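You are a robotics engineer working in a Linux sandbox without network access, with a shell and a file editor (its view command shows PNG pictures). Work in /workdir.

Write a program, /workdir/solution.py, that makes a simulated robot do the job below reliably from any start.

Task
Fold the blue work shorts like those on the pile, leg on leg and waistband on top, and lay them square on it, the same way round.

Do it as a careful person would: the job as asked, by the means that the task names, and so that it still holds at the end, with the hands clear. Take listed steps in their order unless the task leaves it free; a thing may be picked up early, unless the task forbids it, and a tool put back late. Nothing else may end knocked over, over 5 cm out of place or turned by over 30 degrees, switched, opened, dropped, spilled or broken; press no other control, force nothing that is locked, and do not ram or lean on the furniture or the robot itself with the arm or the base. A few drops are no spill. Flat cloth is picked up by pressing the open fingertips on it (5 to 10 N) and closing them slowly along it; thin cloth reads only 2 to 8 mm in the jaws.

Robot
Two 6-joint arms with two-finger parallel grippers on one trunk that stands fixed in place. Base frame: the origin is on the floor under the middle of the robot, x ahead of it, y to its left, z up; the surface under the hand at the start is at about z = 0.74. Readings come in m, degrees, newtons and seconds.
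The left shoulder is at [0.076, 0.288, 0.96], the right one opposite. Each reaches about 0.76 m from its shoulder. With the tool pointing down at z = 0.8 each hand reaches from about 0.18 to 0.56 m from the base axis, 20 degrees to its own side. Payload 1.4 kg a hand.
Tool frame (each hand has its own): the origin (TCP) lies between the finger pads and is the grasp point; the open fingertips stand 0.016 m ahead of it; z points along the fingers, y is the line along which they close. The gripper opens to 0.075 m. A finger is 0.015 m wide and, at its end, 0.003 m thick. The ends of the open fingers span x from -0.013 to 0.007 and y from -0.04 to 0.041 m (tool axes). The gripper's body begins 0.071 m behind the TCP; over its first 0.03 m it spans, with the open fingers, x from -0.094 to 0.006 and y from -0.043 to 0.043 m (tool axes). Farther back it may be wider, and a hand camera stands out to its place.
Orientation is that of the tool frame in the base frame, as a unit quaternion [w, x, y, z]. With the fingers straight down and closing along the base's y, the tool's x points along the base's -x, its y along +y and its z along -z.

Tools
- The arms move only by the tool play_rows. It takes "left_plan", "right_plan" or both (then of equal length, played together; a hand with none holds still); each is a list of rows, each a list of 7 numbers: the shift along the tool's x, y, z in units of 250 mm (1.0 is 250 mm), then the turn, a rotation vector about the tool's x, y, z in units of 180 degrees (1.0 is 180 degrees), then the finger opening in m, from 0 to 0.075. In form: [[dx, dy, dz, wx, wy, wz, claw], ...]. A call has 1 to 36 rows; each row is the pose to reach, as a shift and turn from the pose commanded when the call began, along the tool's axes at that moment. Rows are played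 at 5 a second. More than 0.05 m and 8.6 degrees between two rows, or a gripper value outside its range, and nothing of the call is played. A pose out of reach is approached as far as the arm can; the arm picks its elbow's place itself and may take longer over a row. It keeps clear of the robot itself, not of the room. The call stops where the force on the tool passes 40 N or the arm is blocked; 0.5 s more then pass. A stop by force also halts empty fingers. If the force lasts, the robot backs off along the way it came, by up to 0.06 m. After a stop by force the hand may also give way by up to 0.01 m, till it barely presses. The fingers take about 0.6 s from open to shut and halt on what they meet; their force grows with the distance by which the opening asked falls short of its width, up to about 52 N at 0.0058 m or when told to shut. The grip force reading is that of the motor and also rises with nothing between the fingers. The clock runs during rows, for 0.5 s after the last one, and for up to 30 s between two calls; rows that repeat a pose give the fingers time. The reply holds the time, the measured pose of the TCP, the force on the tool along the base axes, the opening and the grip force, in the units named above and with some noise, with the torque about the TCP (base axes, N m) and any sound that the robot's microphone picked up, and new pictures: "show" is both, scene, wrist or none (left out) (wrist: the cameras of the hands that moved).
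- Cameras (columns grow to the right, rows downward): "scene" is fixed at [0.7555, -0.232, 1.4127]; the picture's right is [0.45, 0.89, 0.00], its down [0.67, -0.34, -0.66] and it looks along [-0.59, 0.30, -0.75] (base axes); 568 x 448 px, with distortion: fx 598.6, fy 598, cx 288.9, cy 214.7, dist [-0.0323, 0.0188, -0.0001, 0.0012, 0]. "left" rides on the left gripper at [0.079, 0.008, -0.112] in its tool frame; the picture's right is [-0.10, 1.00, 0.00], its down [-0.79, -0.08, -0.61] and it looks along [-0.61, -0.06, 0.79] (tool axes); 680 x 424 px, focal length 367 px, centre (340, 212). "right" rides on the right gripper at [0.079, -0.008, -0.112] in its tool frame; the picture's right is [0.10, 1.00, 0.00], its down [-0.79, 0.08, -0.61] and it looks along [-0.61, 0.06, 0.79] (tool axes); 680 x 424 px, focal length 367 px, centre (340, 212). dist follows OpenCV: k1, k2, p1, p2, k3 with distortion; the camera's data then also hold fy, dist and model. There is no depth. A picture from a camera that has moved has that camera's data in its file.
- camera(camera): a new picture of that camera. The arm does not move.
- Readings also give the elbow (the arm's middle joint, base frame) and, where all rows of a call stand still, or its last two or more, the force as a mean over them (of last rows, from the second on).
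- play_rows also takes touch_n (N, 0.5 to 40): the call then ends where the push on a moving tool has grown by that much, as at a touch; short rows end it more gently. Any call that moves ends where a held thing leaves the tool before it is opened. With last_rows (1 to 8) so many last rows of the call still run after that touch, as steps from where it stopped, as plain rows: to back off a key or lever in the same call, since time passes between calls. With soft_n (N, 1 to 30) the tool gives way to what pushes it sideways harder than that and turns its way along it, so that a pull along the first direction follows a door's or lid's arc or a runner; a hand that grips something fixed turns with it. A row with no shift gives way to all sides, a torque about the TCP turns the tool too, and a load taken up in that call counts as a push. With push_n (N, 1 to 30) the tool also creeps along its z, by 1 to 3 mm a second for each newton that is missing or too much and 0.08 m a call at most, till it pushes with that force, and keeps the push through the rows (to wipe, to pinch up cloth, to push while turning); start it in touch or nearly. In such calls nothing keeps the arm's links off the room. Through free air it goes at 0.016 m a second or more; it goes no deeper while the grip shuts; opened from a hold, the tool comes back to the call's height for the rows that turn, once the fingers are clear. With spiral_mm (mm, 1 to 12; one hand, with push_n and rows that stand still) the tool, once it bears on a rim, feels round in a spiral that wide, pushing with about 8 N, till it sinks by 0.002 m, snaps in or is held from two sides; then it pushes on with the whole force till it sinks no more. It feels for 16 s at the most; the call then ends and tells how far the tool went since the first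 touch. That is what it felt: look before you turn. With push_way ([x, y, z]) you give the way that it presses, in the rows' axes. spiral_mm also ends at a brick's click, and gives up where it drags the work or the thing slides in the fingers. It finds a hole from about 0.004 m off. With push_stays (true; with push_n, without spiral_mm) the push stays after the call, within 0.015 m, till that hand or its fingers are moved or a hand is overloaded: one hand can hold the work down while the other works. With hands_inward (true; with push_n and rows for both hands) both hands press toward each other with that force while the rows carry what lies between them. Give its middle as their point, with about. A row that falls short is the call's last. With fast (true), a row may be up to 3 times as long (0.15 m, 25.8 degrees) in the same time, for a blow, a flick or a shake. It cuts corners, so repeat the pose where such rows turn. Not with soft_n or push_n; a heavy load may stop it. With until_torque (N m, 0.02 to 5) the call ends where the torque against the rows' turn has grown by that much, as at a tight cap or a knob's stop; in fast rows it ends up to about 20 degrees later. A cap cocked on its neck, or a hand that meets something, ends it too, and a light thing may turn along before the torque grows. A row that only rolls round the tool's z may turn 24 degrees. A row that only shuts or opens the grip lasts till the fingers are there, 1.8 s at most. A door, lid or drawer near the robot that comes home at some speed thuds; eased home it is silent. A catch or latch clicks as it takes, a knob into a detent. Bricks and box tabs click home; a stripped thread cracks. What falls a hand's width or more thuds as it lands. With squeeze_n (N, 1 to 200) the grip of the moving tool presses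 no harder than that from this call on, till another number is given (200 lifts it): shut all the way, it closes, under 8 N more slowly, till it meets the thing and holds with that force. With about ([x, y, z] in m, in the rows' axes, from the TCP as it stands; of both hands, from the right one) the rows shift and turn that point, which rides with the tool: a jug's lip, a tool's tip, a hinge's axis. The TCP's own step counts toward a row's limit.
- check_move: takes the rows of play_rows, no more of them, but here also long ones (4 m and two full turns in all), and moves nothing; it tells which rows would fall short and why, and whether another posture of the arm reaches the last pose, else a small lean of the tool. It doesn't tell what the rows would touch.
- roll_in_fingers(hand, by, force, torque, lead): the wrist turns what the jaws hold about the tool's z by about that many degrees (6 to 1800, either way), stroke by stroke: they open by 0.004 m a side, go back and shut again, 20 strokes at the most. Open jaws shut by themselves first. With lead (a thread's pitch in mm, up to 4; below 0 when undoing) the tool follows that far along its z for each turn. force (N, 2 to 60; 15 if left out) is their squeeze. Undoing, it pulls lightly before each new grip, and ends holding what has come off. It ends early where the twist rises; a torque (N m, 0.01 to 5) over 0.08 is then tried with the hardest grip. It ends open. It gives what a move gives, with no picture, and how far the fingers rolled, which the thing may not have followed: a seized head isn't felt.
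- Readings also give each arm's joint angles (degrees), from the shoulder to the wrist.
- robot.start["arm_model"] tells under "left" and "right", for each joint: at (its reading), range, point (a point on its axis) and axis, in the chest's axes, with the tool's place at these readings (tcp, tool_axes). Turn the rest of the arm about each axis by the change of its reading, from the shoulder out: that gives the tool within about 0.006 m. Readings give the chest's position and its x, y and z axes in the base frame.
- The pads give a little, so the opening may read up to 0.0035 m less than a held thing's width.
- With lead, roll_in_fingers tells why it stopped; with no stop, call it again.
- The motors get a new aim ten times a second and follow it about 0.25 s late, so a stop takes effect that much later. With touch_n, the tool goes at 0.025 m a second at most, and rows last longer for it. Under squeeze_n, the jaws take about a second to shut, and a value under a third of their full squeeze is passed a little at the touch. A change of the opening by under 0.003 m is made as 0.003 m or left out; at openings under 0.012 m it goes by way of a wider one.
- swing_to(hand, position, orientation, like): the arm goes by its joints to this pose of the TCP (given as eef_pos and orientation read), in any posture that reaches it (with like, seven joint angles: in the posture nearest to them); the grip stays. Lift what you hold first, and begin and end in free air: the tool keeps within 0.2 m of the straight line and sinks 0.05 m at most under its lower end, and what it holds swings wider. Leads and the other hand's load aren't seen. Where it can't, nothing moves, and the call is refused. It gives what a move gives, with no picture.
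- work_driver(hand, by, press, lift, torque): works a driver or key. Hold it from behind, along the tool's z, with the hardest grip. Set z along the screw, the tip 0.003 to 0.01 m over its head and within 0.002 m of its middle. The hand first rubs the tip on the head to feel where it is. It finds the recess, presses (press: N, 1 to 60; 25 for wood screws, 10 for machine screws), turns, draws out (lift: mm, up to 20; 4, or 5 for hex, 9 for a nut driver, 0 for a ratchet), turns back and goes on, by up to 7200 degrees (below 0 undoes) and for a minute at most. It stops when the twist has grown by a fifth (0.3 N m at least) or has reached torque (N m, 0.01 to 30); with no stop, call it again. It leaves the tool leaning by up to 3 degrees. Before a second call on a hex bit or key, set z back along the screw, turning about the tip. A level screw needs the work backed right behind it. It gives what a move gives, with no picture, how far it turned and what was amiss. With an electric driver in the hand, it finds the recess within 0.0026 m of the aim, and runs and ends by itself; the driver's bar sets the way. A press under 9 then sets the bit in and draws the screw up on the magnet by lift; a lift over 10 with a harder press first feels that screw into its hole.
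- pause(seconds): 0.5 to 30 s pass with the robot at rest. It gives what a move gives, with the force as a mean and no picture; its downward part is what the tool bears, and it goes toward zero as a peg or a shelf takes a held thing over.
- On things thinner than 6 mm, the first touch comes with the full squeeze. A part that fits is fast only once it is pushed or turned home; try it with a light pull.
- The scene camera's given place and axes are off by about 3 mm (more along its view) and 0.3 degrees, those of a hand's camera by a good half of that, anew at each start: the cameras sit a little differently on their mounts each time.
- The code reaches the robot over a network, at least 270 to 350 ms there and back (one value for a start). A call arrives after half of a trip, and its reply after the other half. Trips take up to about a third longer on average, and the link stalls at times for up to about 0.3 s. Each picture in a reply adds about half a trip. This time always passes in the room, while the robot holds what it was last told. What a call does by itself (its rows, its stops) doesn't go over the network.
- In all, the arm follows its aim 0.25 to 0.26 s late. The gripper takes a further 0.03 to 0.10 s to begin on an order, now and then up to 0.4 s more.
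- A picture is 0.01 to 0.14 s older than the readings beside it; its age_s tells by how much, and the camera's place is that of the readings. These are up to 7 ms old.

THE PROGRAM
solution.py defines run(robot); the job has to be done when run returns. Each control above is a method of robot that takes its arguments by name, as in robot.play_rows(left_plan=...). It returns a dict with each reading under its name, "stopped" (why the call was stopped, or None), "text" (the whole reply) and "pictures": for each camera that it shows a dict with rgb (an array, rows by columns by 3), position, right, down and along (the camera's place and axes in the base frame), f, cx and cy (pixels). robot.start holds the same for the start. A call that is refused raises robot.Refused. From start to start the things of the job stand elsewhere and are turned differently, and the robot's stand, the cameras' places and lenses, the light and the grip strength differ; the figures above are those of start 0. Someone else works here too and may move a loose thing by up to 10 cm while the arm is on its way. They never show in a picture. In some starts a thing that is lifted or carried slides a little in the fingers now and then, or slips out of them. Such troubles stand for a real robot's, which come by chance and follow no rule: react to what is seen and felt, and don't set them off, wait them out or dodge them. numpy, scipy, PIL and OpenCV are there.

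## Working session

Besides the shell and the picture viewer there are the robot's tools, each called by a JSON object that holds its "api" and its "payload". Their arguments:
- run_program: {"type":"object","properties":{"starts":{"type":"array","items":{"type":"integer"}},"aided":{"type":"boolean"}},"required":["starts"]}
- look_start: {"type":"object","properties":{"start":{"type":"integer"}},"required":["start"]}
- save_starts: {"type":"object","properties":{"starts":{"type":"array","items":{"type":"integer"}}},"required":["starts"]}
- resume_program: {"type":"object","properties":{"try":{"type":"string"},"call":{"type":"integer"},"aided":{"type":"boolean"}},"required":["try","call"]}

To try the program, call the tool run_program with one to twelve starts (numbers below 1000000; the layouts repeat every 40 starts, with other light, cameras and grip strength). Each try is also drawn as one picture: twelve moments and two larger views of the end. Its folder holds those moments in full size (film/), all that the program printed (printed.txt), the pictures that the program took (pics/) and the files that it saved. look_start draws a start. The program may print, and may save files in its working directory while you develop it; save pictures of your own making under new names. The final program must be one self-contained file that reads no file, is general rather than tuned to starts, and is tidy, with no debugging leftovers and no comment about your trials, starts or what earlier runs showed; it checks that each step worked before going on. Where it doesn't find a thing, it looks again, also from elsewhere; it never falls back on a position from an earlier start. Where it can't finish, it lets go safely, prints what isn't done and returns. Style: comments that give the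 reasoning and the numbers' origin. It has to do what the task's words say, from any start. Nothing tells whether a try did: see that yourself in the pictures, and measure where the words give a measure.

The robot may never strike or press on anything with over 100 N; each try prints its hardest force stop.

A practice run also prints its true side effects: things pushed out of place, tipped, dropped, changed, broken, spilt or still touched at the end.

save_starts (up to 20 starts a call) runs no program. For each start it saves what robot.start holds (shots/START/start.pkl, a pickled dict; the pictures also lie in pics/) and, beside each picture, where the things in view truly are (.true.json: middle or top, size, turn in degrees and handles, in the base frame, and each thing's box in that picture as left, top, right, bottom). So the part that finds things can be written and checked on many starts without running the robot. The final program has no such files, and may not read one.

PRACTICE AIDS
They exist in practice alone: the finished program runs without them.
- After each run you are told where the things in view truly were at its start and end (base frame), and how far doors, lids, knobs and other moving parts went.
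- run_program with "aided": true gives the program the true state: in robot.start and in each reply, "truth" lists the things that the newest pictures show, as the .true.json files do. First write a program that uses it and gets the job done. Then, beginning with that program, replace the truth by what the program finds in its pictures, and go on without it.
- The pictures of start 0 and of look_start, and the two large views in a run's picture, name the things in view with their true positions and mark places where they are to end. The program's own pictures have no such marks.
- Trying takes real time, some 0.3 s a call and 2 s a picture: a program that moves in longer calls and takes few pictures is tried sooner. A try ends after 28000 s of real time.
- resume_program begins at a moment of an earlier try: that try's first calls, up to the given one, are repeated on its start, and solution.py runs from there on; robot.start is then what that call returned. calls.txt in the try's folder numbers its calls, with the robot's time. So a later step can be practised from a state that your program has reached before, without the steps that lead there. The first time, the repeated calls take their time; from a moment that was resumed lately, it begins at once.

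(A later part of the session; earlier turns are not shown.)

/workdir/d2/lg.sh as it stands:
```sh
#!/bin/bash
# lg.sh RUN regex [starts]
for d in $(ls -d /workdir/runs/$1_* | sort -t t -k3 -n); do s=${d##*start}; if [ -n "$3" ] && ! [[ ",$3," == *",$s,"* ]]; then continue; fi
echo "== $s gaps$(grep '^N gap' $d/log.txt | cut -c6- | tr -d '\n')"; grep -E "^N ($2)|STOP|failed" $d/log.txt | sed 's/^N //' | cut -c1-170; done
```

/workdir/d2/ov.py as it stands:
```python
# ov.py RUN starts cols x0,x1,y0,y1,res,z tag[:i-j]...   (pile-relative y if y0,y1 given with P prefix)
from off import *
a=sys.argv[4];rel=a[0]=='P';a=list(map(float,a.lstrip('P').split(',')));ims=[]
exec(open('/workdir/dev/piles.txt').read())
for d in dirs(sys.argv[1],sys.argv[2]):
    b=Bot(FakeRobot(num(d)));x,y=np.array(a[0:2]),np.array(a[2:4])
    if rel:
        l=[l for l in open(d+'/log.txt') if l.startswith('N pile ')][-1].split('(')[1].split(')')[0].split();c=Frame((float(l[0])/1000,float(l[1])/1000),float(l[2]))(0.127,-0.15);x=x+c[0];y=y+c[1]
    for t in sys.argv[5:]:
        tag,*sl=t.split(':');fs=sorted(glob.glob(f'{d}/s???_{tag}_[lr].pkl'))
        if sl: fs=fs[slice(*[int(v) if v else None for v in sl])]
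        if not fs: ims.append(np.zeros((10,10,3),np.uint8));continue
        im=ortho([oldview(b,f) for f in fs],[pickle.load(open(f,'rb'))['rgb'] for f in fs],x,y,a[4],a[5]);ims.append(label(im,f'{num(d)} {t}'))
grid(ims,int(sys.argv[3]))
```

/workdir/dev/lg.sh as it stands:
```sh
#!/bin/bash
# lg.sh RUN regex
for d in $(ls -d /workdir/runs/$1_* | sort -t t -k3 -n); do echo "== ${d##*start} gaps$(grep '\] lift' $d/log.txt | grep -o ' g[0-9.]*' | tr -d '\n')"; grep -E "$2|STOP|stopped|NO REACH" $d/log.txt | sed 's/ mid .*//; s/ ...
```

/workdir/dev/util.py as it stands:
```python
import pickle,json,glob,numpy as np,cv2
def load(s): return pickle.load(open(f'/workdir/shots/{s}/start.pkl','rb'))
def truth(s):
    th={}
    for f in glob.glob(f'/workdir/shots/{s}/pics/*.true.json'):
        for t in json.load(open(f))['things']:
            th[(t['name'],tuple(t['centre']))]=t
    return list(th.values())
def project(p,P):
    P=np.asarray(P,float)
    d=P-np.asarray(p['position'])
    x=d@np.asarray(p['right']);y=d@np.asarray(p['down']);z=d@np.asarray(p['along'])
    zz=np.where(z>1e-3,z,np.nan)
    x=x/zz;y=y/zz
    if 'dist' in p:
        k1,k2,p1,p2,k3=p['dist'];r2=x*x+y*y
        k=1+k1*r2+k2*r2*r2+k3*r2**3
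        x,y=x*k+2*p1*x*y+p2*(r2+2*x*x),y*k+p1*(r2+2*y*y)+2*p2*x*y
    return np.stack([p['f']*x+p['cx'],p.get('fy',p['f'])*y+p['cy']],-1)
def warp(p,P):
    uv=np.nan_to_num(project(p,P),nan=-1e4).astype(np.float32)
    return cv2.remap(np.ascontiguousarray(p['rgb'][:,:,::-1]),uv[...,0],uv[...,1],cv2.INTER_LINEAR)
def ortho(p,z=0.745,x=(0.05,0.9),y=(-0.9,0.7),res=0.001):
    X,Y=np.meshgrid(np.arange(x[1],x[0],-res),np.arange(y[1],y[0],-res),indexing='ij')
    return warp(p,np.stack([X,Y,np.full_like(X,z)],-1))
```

View /workdir/pics/m.jpg

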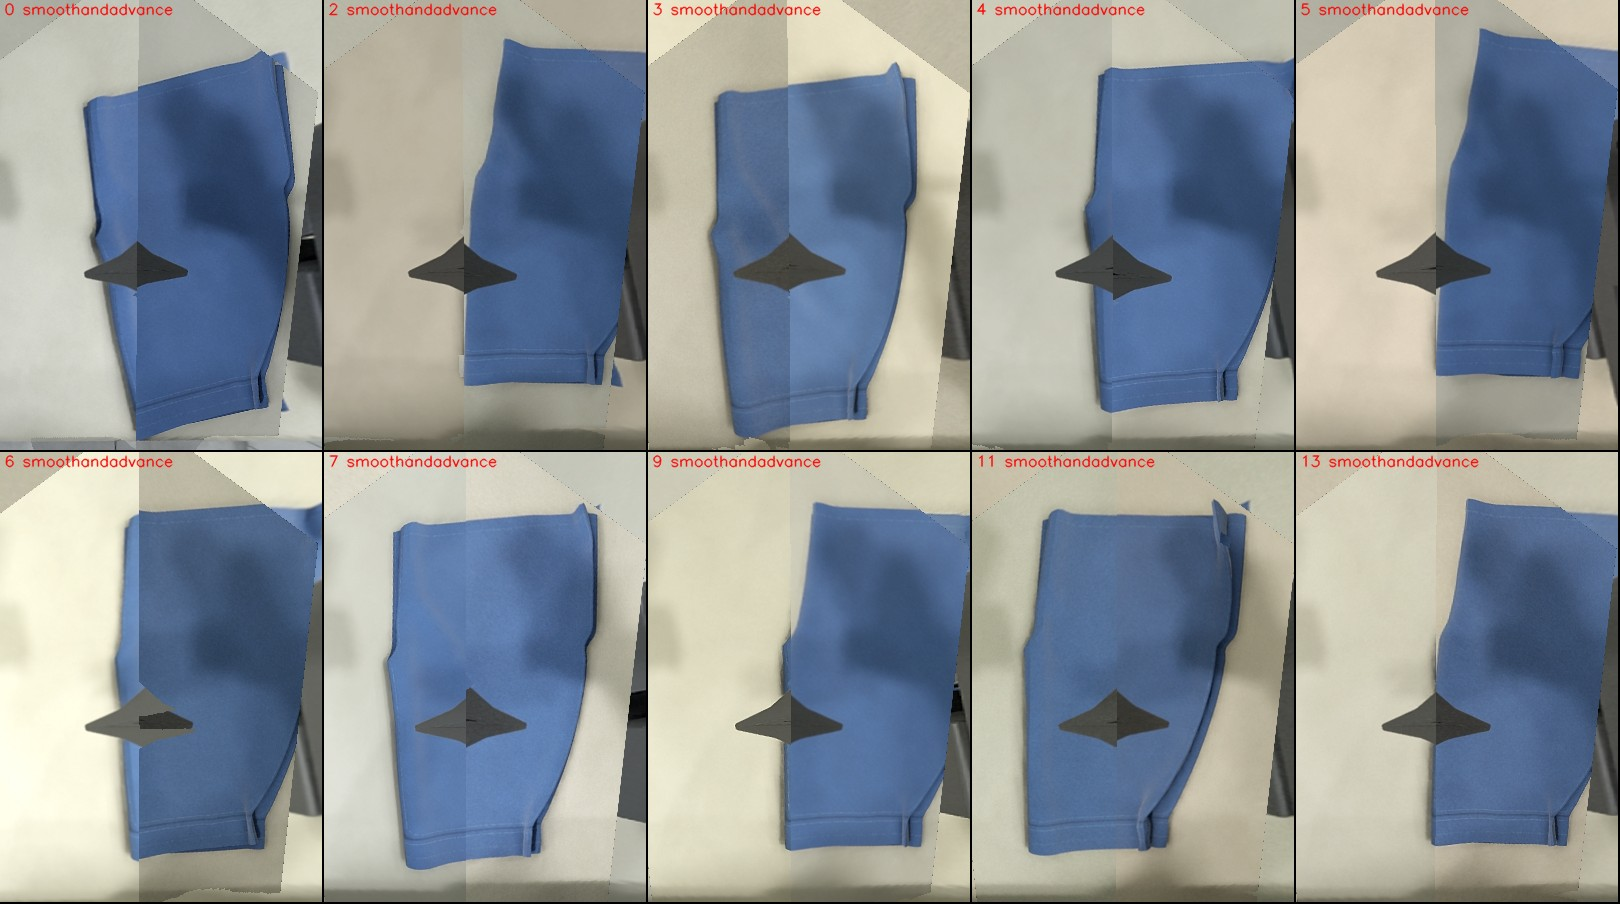

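```bash
cd /workdir/d2; python3 ov.py 013 all 5 0.25,0.72,-0.28,0.25,0.0016,0.02 foldband:1:; ./lg.sh 013 'band|legs'; grep -A1 'fold_band' ../runs/013_start4/log.txt | cut -c1-140; grep -A1 'fold_band' ../runs/013_start11/log.txt | cut -c1-140
```

```text
== 0 gaps 4.6 2.1 8.4 2.1
band (186 66 12.8) 0.96 HR(474 -327 2) HL(480 -316 20) WL(13 -196 33) WR(1 -198 8) N(4 -13 18) top 33
legs (41 54 12.9) 0.48 HR(481 -318 2) HL(486 -302 22) WL(148 -187 201) WR(155 -181 157) N(150 -39 172) top 224
== 2 gaps 4.9 3.5 8.7 7.8
band (263 57 -0.8) 0.84 HR(455 -335 2) HL(458 -309 26) WL(0 -189 32) WR(-8 -195 8) N(-4 -7 14) top 32
legs (44 145 -8.1) 0.3 HR(548 -312 3) HL(545 -283 27) WL(188 -211 199) WR(193 -213 159) N(167 -86 161) top 220
== 3 gaps 5.0 3.6 7.3 12.0
band (190 134 7.8) 1.0 HR(471 -326 3) HL(477 -307 26) WL(12 -188 28) WR(2 -193 8) N(9 -4 14) top 28
legs (-0 161 3.5) 0.41 HR(559 -317 3) HL(560 -296 26) WL(213 -199 200) WR(214 -200 166) N(189 -68 162) top 226
== 4 gaps 4.3 3.2 10.5 9.5
band (223 75 4.8) 1.0 HR(474 -326 3) HL(467 -313 30) WL(13 -181 32) WR(2 -194 9) N(5 -4 10) top 32
legs (2 121 0.1) 0.33 HR(556 -314 3) HL(546 -294 33) WL(216 -192 204) WR(224 -200 145) N(205 -59 160) top 224
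== 5 gaps 8.2 3.9 8.6 7.8
STOP fold_leg/pinch a move was stopped: stopped in row 3 (left hand): the held thing left the tool; the commanded pose is now the measured one []
band (275 52 -1.8) 0.8 HR(461 -341 4) HL(452 -295 32) WL(5 -178 28) WR(-3 -200 9) N(4 -9 4) top 32
legs (49 99 -2.9) 0.33 HR(518 -324 4) HL(505 -277 32) WL(173 -173 192) WR(175 -191 150) N(161 -60 153) top 216
== 6 gaps 7.6 5.3 7.3 6.9
band (231 77 3.5) 1.0 HR(476 -323 3) HL(470 -292 34) WL(16 -192 31) WR(0 -195 8) N(6 -7 14) top 34
legs (10 88 4.2) 0.48 HR(535 -322 4) HL(527 -283 33) WL(199 -183 203) WR(202 -181 164) N(194 -49 151) top 223
== 7 gaps 4.6 3.2 7.8 1.9
band (217 141 6.0) 1.0 HR(468 -321 3) HL(466 -306 24) WL(-3 -189 27) WR(-7 -193 7) N(-4 -3 13) top 27
legs (20 168 3.5) 0.44 HR(524 -315 3) HL(520 -301 25) WL(165 -197 196) WR(168 -193 174) N(140 -88 176) top 225
== 9 gaps 6.1 3.8 10.9 8.6
band (245 65 0.5) 0.92 HR(469 -325 3) HL(463 -303 34) WL(8 -179 33) WR(-3 -193 8) N(1 -2 12) top 34
legs (27 140 -5.6) 0.3 HR(555 -311 3) HL(545 -281 34) WL(205 -201 207) WR(214 -211 155) N(186 -69 163) top 225
== 11 gaps 6.9 5.7 9.0 13.5
band (237 173 2.6) 1.0 HR(466 -330 3) HL(457 -297 37) WL(3 -180 24) WR(-1 -196 9) N(3 -2 5) top 37
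legs (28 220 -1.1) 0.44 HR(537 -318 4) HL(526 -289 37) WL(184 -192 207) WR(177 -197 178) N(149 -99 163) top 223
== 13 gaps 6.1 4.7 10.8 6.5
band (250 69 -0.9) 0.92 HR(462 -339 4) HL(457 -301 34) WL(6 -184 31) WR(-4 -195 8) N(4 -5 11) top 34
legs (26 140 -6.0) 0.37 HR(549 -317 4) HL(536 -272 33) WL(202 -196 200) WR(210 -202 153) N(187 -66 159) top 223
[111.0|446] fold_band |r [ 468 -283 934] e[-1 2 -2] F[-6 -1 -2] g0.0 q[ 9 40 58 85 94 -54]
     T HR(723 -211 743) HL(715 -199 770) WL(251 -105 772) WR(241 -119 749) N(229 71 750) top 32
[113.7|449] fold_band/pinch |l [276 -29 807] e[-1 2 1] F[-3 4 0] g69.5 q[ 59 41 84 53 90 -26]
     T HR(723 -211 743) HL(715 -199 770) WL(251 -105 772) WR(241 -119 749) N(229 71 750) top 32
[116.4|468] fold_band/pinch |l [275 -34 742] e[-3 -2 -4] F[ 0 2 14] g69.4 q[ 59 48 87 43 89 -27]
     T HR(723 -211 743) HL(715 -199 770) WL(249 -105 771) WR(241 -119 748) N(229 71 750) top 31
[119.1|512] fold_band/pinch |l [287 -29 741] e[-25 1 -5] F[-3 1 15] g11.1 q[ 56 52 81 49 86 -30]
     T HR(712 -207 743) HL(702 -187 774) WL(254 -82 770) WR(243 -103 750) N(227 57 748) top 35
[121.4|547] fold_band/pinch |l [308 -29 780] e[-4 1 -6] F[-2 3 -1] g10.5 q[ 56 48 79 53 89 -31]
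     T HR(712 -207 743) HL(702 -188 773) WL(273 -85 789) WR(270 -99 749) N(244 37 754) top 68
--
[124.1|578] fold_band |l [251 -17 937] e[ 2 -1 -3] F[ 4 -4 1] g8.2 q[ 61 30 72 77 90 -24]
     T HR(559 -191 743) HL(549 -171 774) WL(218 -70 945) WR(224 -77 886) N(205 61 901) top 224
[125.4|591] fold_band |r [ 469 -284 934] e[ 0 1 -1] F[-1 0 -1] g0.0 q[ 9 40 58 85 94 -54]
     T HR(558 -191 743) HL(548 -171 773) WL(218 -70 944) WR(226 -78 885) N(207 63 900) top 224
--
[129.2|630] fold_band |l [462 12 770] e[-2 -1 0] F[-1 1 0] g8.0 q[ 39 70 38 70 89 -47]
     T HR(549 -193 743) HL(540 -173 773) WL(430 -49 786) WR(421 -62 761) N(408 99 773) top 61
[132.5|661] fold_band |l [553 15 822] e[-1 2 -8] F[-2 2 -1] g35.0 q[ 38 65 40 55 104 -50]
     T HR(549 -193 743) HL(540 -173 773) WL(564 -60 774) WR(445 -70 769) N(453 81 803) top 65
[135.2|675] fold_band/look_from_both_sides |l [365 154 951] e[ 2 -2 -1] F[ 2 -1 1] g0.0 q[ 31 20 84 75 90 -46] |r [ 364 -221 952] e[ 2 -1 -1
     T HR(549 -193 743) HL(540 -173 773) WL(563 -60 775) WR(445 -71 769) N(448 79 799) top 61
[84.0|418] fold_band |r [ 465 -191 937] e[-1 2 1] F[-6 -2 -1] g0.0 q[ 21 42 53 85 96 -42]
     T HR(717 -136 743) HL(707 -103 777) WL(248 -7 764) WR(245 -23 749) N(240 171 745) top 37
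[86.1|420] fold_band/pinch |l [288 64 809] e[ 2 -1 3] F[ 2 -2 0] g69.9 q[ 51 27 108 45 90 -43]
     T HR(717 -136 743) HL(707 -103 777) WL(248 -7 764) WR(245 -23 749) N(240 171 745) top 37
[88.7|435] fold_band/pinch |l [285 64 743] e[-2 -2 -3] F[ 0 1 14] g69.6 q[ 51 36 112 32 90 -43]
     T HR(717 -136 743) HL(707 -103 777) WL(246 -6 763) WR(245 -23 748) N(240 171 745) top 37
[91.3|475] fold_band/pinch |l [295 68 743] e[-27 3 -3] F[-2 -3 15] g11.1 q[ 48 39 105 40 86 -46]
     T HR(715 -134 744) HL(703 -101 777) WL(251 16 770) WR(243 -2 750) N(236 156 744) top 37
[93.5|501] fold_band/pinch |l [316 66 781] e[-6 0 -5] F[ 0 0 -1] g9.0 q[ 47 34 103 44 89 -47]
     T HR(715 -134 744) HL(703 -104 777) WL(272 13 798) WR(262 7 768) N(249 123 744) top 68
--
[96.1|526] fold_band |l [250 81 937] e[ 0 -1 -3] F[ 2 -2 -1] g9.0 q[ 54 11 98 71 89 -40]
     T HR(559 -109 744) HL(548 -78 777) WL(208 25 947) WR(200 21 919) N(174 118 905) top 223
[97.3|535] fold_band |r [ 466 -192 937] e[1 1 2] F[-1 0 -1] g0.0 q[ 21 42 53 85 96 -42]
     T HR(559 -109 744) HL(548 -79 777) WL(208 24 947) WR(201 19 918) N(175 118 903) top 223
--
[101.0|565] fold_band |l [484 101 771] e[-4 0 1] F[-3 2 1] g9.0 q[ 29 67 44 74 87 -66]
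     T HR(559 -109 744) HL(548 -82 776) WL(449 36 787) WR(441 25 767) N(406 152 764) top 59
[104.1|593] fold_band |l [577 100 824] e[-1 0 -6] F[ 0 1 -1] g34.8 q[ 28 65 38 63 96 -67]
     T HR(559 -109 743) HL(548 -82 776) WL(572 33 768) WR(555 17 778) N(558 198 769) top 45
[106.8|601] fold_band/look_from_both_sides |l [387 244 952] e[ 2 0 -1] F[2 0 0] g0.0 q[ 17 16 89 75 90 -66] |r [ 387 -131 951] e[ 2 0 -2] F[
     T HR(559 -109 743) HL(548 -82 776) WL(572 33 768) WR(555 17 778) N(558 198 769) top 45
```

View /workdir/pics/m.jpg

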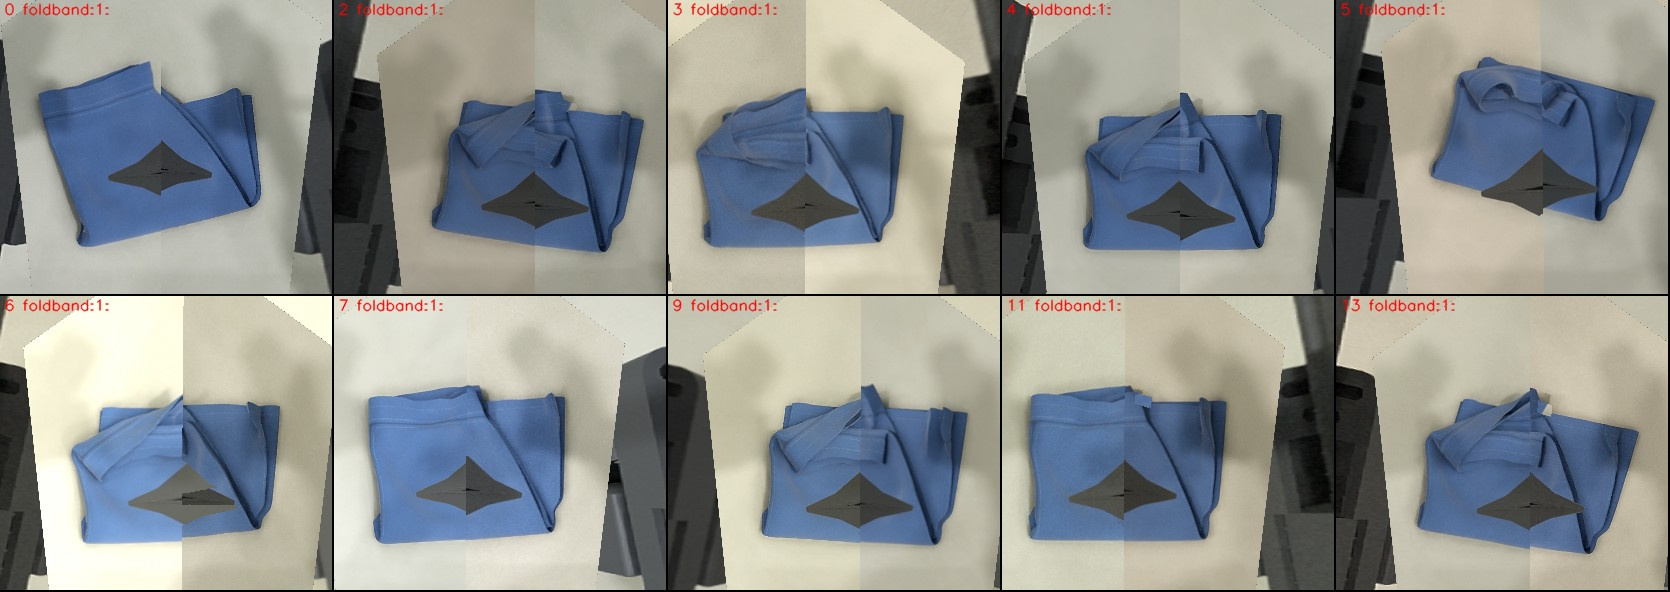

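```bash
cd /workdir/d2; ls; cat p1_base.py p2_see.py
```

```text
dev.py
dry.py
lg.sh
mk.sh
off.py
ov.py
p1_base.py
p2_see.py
p3_move.py
p4_steps.py
sym.py
t1.py
t2.py
x1.py
from collections import namedtuple

import cv2
import numpy as np
from scipy.ndimage import map_coordinates
from scipy.spatial import cKDTree
from scipy.spatial.transform import Rotation

HANDS = ("left", "right")
SIDE = {"left": 1, "right": -1}
TABLE = 0.74                      # height of the table top, from the task
ZERO = np.zeros(3)


class Failed(Exception):
    """A step did not work; the text says what was seen or felt."""


# ---------------------------------------------------------------- geometry

def vec(*values):
    return np.array(values, float)


def up(height):
    return vec(0, 0, height)


def rotation(vector):
    return cv2.Rodrigues(np.asarray(vector, float))[0]


def rotation_vector(matrix):
    return Rotation.from_matrix(matrix).as_rotvec()


def about_z(degrees):
    return rotation(up(np.radians(degrees)))


def toward(heading):
    return about_z(heading)[:, 0]


def heading_of(vector):
    return np.degrees(np.arctan2(vector[1], vector[0]))


def lean(degrees, heading):
    """The turn that swings downward fingers out toward a heading."""
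    return rotation(np.radians(degrees) * toward(heading - 90))


def pointing_down(heading, tilt=0.0):
    """Fingers down, closing across the heading; the hand's camera looks along it."""
    return lean(tilt, heading) @ about_z(heading) @ np.diag([-1.0, 1.0, -1.0])


class Frame:
    """A place and a heading on the table: u ahead, v to the left, z above the top."""

    def __init__(self, origin, heading):
        self.origin = vec(origin[0], origin[1], TABLE)
        self.heading = heading
        self.axes = about_z(heading)
        self.u, self.v = self.axes[:, 0], self.axes[:, 1]

    def __call__(self, u, v, z=0.0):
        return self.origin + self.axes @ vec(u, v, z)

    def local(self, points):
        return (points - self.origin) @ self.axes

    def at(self, u, v, turn=0.0):
        return Frame(self(u, v), self.heading + turn)


# ---------------------------------------------------------------- outlines

class Outline:
    """An outline as points 2 mm apart, with outward normals.

    A camera above the thing sees the top of its rim against the table, a camera
    beside it the foot of the rim, so each point has both heights.
    """

    def __init__(self, points, normals, top, foot):
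        self.points, self.normals, self.top, self.foot = points, normals, top, foot
        self.tree = cKDTree(points)

    @classmethod
    def polygon(cls, corners):
        """From anticlockwise corners (u, v, top, foot) in mm."""
        ring = np.vstack([corners, corners[:1]]) / 1000
        run = np.r_[0, np.cumsum(np.linalg.norm(np.diff(ring[:, :2], axis=0), axis=1))]
        dense = np.stack([np.interp(np.arange(0, run[-1], 0.002), run, c) for c in ring.T], 1)
        along = np.roll(dense[:, :2], -1, 0) - np.roll(dense[:, :2], 1, 0)
        along /= np.linalg.norm(along, axis=1)[:, None]
        return cls(dense[:, :2], along[:, ::-1] * (1, -1), dense[:, 2], dense[:, 3])

    def part(self, wanted):
        keep = wanted(*self.points.T)
        return Outline(self.points[keep], self.normals[keep], self.top[keep], self.foot[keep])

    def raised(self, height):
        return Outline(self.points, self.normals, self.top + height, self.foot + height)


# The left half of the flat shorts (u, v, height in mm), measured in calibrated pictures:
# from the crotch along the inner seam, the hem, the side seam and the waistband.
LEFT_HALF = vec((293, 1, 2), (299, 9, 2), (318, 17, 2), (474, 34, 3), (480, 44, 4), (480, 272, 4),
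                (482, 304, 7), (480, 313, 7), (472, 315, 6), (314, 301, 4), (304, 297, 4),
                (287, 285, 4), (264, 284, 4), (230, 278, 4), (183, 265, 5), (150, 253, 5),
                (95, 228, 5), (44, 199, 5), (6, 197, 8), (0, 190, 7), (2, 150, 4))[:, [0, 1, 2, 2]]
RIGHT_HALF = LEFT_HALF[::-1] * (1, -1, 1, 1)
FLAT = Outline.polygon(np.vstack([RIGHT_HALF, LEFT_HALF]))
WAIST = FLAT.part(lambda u, v: u < 0.14)
HEM_CORNER = FLAT.part(lambda u, v: (u > 0.38) & (v > 0.2))
HALF = Outline.polygon(np.vstack([RIGHT_HALF[:-2] * (1, 1, 0, 0) + (0, 0, 8, 3),
                                  [(290, -4, 9, 4), (0, -4, 11, 6)]]))
LEGS = HALF.part(lambda u, v: u > 0.35)
BAND = HALF.part(lambda u, v: u < 0.14)
# A folded pair, measured on the pile; its frame is at the near left corner, where both folds meet.
PACKET = Outline.polygon(vec((0, 0, 18, 8), (0, -279, 18, 8), (30, -288, 12, 3), (194, -302, 8, 3),
                             (194, -212, 8, 3), (218, -190, 22, 8), (262, -188, 22, 6), (262, 0, 20, 6)))


# ---------------------------------------------------------------- seeing

class View:
    """One picture, reduced to cloth and table pixels and the rays along their border."""

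    def __init__(self, picture, hand=None, pivot=None, lever=None):
        self.hand, self.lever = hand, lever
        self.given = (np.array(picture["position"]),
                      np.array([picture["right"], picture["down"], picture["along"]]))
        self.pivot = self.given[0] if pivot is None else pivot
        self.position, self.axes = self.given
        self.focal = vec(picture["f"], picture.get("fy", picture["f"]))
        self.centre = vec(picture["cx"], picture["cy"])
        self.distortion = np.array(picture.get("dist", np.zeros(5)))
        image = cv2.GaussianBlur(picture["rgb"].astype(np.float32), (0, 0), 0.8)
        red, blue = image[..., 0], image[..., 2]
        blueness = (blue - red) / (blue + red + 8)
        bare = (blueness < 0.04) & (red > 75)
        grey = ((blueness < 0.17) & ~bare & (image.max(2) < 110)).astype(np.uint8)
        robot = cv2.dilate(cv2.morphologyEx(grey, cv2.MORPH_OPEN, np.ones((5, 5))), np.ones((7, 7)))
        self.kind = ((blueness > 0.13) * 1.0 - bare).astype(np.float32) * (robot == 0)
        pixels, outward = self._border(red, blue, blueness)
        self.border, self.beyond = self._rays(pixels), self._rays(pixels + 3 * outward)

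    @staticmethod
    def _border(red, blue, blueness):
        """Sub-pixel points, and their outward directions, where cloth meets bright table."""
        cloth = (blueness > 0.13).astype(np.uint8)
        rim = np.argwhere(cloth > cv2.erode(cloth, np.ones((3, 3))))[::3]
        slope = np.stack(np.gradient(cv2.GaussianBlur(cloth.astype(np.float32), (0, 0), 2)), -1)
        outward = -slope[rim[:, 0], rim[:, 1]]
        outward /= np.linalg.norm(outward, axis=1)[:, None] + 1e-9
        steps = np.arange(-5, 5.1, 0.5)
        across = np.moveaxis(rim[:, None] + steps[:, None] * outward[:, None], -1, 0)
        tint, light, level = (map_coordinates(a, across, order=1, mode="nearest")
                              for a in (blueness, red, red - 0.8 * blue))
        middle = (level[:, 2] + level[:, -3]) / 2
        row, step = np.arange(len(rim)), np.argmax(level > middle[:, None], 1).clip(1)
        before, after = level[row, step - 1], level[row, step]
        offset = steps[step - 1] + 0.5 * (middle - before) / (after - before + 1e-9)
        clean = ((tint[:, 0] > 0.15) & (tint[:, -1] < 0.02) & (np.abs(offset) < 3)
                 & (light[:, -1] > np.maximum(80, 1.6 * light[:, 0])))
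        return (rim + offset[:, None] * outward)[clean, ::-1], outward[clean, ::-1]

    def _rays(self, pixels):
        plane = (pixels - self.centre) / self.focal
        if len(plane):
            plane = cv2.undistortPoints(plane[:, None], np.eye(3), self.distortion)[:, 0]
        return np.c_[plane, np.ones(len(plane))]

    def correct(self, twist):
        """Turn the camera about its pivot and shift it, from the place that was given."""
        turn = rotation(twist[:3])
        self.position = self.pivot + turn @ (self.given[0] - self.pivot) + twist[3:]
        self.axes = self.given[1] @ turn.T

    def shows(self, points):
        """For a grid of points: 1 where cloth is seen, -1 where bare table, 0 where neither."""
        seen = (points - self.position) @ self.axes.T
        plane = seen[..., :2] / np.maximum(seen[..., 2:], 1e-3)
        square = np.minimum((plane ** 2).sum(-1, keepdims=True), 1)
        plane = plane * (1 + self.distortion[0] * square + self.distortion[1] * square ** 2)
        pixel = np.clip(plane * self.focal + self.centre, -9, 9999).astype(np.float32)
        return cv2.remap(self.kind, pixel[..., 0], pixel[..., 1], cv2.INTER_NEAREST)

    def _hit(self, rays, height):
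        return self.position + rays * ((TABLE + height - self.position[2]) / rays[:, 2])[:, None]

    def match(self, outline, frame, scale):
        """Pair the border with an outline. Gives for each border point where it lies, the
        direction in which its miss grows, the miss, a weight, and its outline point."""
        down = (self.border @ self.axes)[:, 2] < -0.2
        rays, beyond = self.border[down] @ self.axes, self.beyond[down] @ self.axes
        height = outline.top.mean()
        for _ in range(3):
            places = self._hit(rays, height)
            distance, nearest = outline.tree.query(frame.local(places)[:, :2])
            normals = outline.normals[nearest] @ frame.axes[:2, :2].T
            slant = -(normals * rays[:, :2]).sum(1) / rays[:, 2]
            used, height = height, np.where(slant > 0, outline.top[nearest], outline.foot[nearest])
        facing = ((self._hit(beyond, used) - places)[:, :2] * normals).sum(1) > 0
        miss = ((frame.local(places)[:, :2] - outline.points[nearest]) * outline.normals[nearest]).sum(1)
        gradient = np.c_[normals, slant]
        noise = (np.linalg.norm(places - self.position, axis=1) / self.focal[0] * np.hypot(1, slant)
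                 + 0.25 * np.abs(slant) * (outline.top - outline.foot)[nearest] + 0.0005)
        weight = facing / (1 + (distance / (scale + noise)) ** 2) ** 2 / (noise + scale / 2) ** 2 / 3
        return places, gradient, miss, weight, np.where(facing & (distance < 0.005 + noise), nearest, -1)


CELL = 0.005
GRID = np.stack(np.meshgrid(np.arange(0, 1.1, CELL), np.arange(-1.1, 1.0, CELL), [TABLE],
                            indexing="ij"), -1)[:, :, 0]


def evidence(views, height):
    """A map of the table: 1 cloth, -1 bare, 0 unseen. Cloth can hide bare table but
    bare table cannot hide cloth, so a view of the table counts double."""
    seen = np.array([view.shows(GRID + up(height)) for view in views])
    return np.sign((seen > 0).sum(0) - 2 * (seen < 0).sum(0))


def search(views, outline, guess, reach, turn, margin):
    """The frame near a guess with most cloth just inside the outline and table just outside."""
    seen = evidence(views, outline.foot.mean())
    middle = outline.points.mean(0)
    points, normals = outline.points[::6] - middle, outline.normals[::6]
    probes = np.vstack([points - margin * normals, points + margin * normals])
    wanted = np.repeat([1, -1], len(points))
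    steps = np.arange(-reach, reach + 1e-6, margin / 2)
    centres = guess(*middle)[:2] + np.stack(np.meshgrid(steps, steps), -1).reshape(-1, 2)
    best = (-np.inf, guess)
    for heading in guess.heading + np.arange(-turn, turn + 1e-6, 2.5):
        spots = centres[:, None] + probes @ about_z(heading)[:2, :2].T
        cells = np.rint((spots - GRID[0, 0, :2]) / CELL).astype(int).clip(0, np.array(seen.shape) - 1)
        score = seen[cells[..., 0], cells[..., 1]] @ wanted
        if score.max() > best[0]:
            best = (score.max(), Frame(centres[score == score.max()].mean(0), heading).at(*-middle))
    return best[1]


def frame_slopes(places, gradient, frame):
    """How the misses change with the frame's shift along x and y and its turn."""
    return -np.c_[gradient[:, :2], np.cross(places - frame.origin, gradient)[:, 2]]


def moved(frame, step):
    return Frame(frame.origin[:2] + step[:2], frame.heading + np.degrees(step[2]))


def support(views, outline, frame):
    """The share of the outline, in 2 cm pieces, along which a border is seen."""
    hits = np.concatenate([view.match(outline, frame, 0.003)[4] for view in views])
    return len(np.unique(hits[hits >= 0] // 10)) / np.ceil(len(outline.points) / 10)


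def fit(views, outline, frame, scales=(0.012, 0.008, 0.006, 0.004, 0.003, 0.003)):
    """Refine a frame by Gauss-Newton on the border, trusting far-off points ever less."""
    for scale in scales:
        normal, pull = np.diag(1 / vec(0.02, 0.02, 0.1) ** 2), np.zeros(3)
        for view in views:
            places, gradient, miss, weight, _ = view.match(outline, frame, scale)
            slopes = frame_slopes(places, gradient, frame)
            normal += slopes.T @ (slopes * weight[:, None])
            pull += slopes.T @ (weight * miss)
        frame = moved(frame, -np.linalg.solve(normal, pull))
    return frame


def locate(views, outline, guess, reach=0.12, turn=20):
    """The frame of an outline near a guess, and how much of the outline bears it out."""
    frame = fit(views, outline, search(views, outline, guess, reach, turn, 0.014))
    return frame, support(views, outline, frame)


def calibrate(views, frame):
    """Fit the flat shorts and both arms' errors to all views at once."""
    arm = np.r_[0.015, 0.015, 0.015, 0.03, 0.025, 0.04, [0.003] * 3, [0.002] * 3]
    own = [np.repeat((0.003, 0.0012) if view.hand else (0.005, 0.003), 3) for view in views]
    spread = np.concatenate([vec(0.1, 0.1, 0.3), arm, arm] + own)
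    levers = np.zeros((len(views), 6, len(spread)))
    for i, view in enumerate(views):
        levers[i, :, 27 + 6 * i:33 + 6 * i] = np.eye(6)
        if view.hand:
            first = 3 + 12 * HANDS.index(view.hand)
            levers[i, :, first:first + 12] = view.lever
    state = np.zeros(len(spread))
    for scale in (0.03, 0.03, 0.02, 0.015, 0.01, 0.006, 0.004, 0.002, 0.0015, 0.0012, 0.0012):
        normal, pull = np.diag(1 / spread ** 2), state / spread ** 2
        for view, lever in zip(views, levers):
            view.correct(lever @ state)
            places, gradient, miss, weight, _ = view.match(FLAT, frame, scale)
            slopes = np.c_[np.cross(places - view.pivot, gradient), gradient] @ lever
            slopes[:, :3] = frame_slopes(places, gradient, frame)
            normal += slopes.T @ (slopes * weight[:, None])
            pull += slopes.T @ (weight * miss)
        state -= np.linalg.solve(normal, pull)
        frame, state[:3] = moved(frame, state[:3]), 0
    return frame, {"left": state[3:15], "right": state[15:27]}
```

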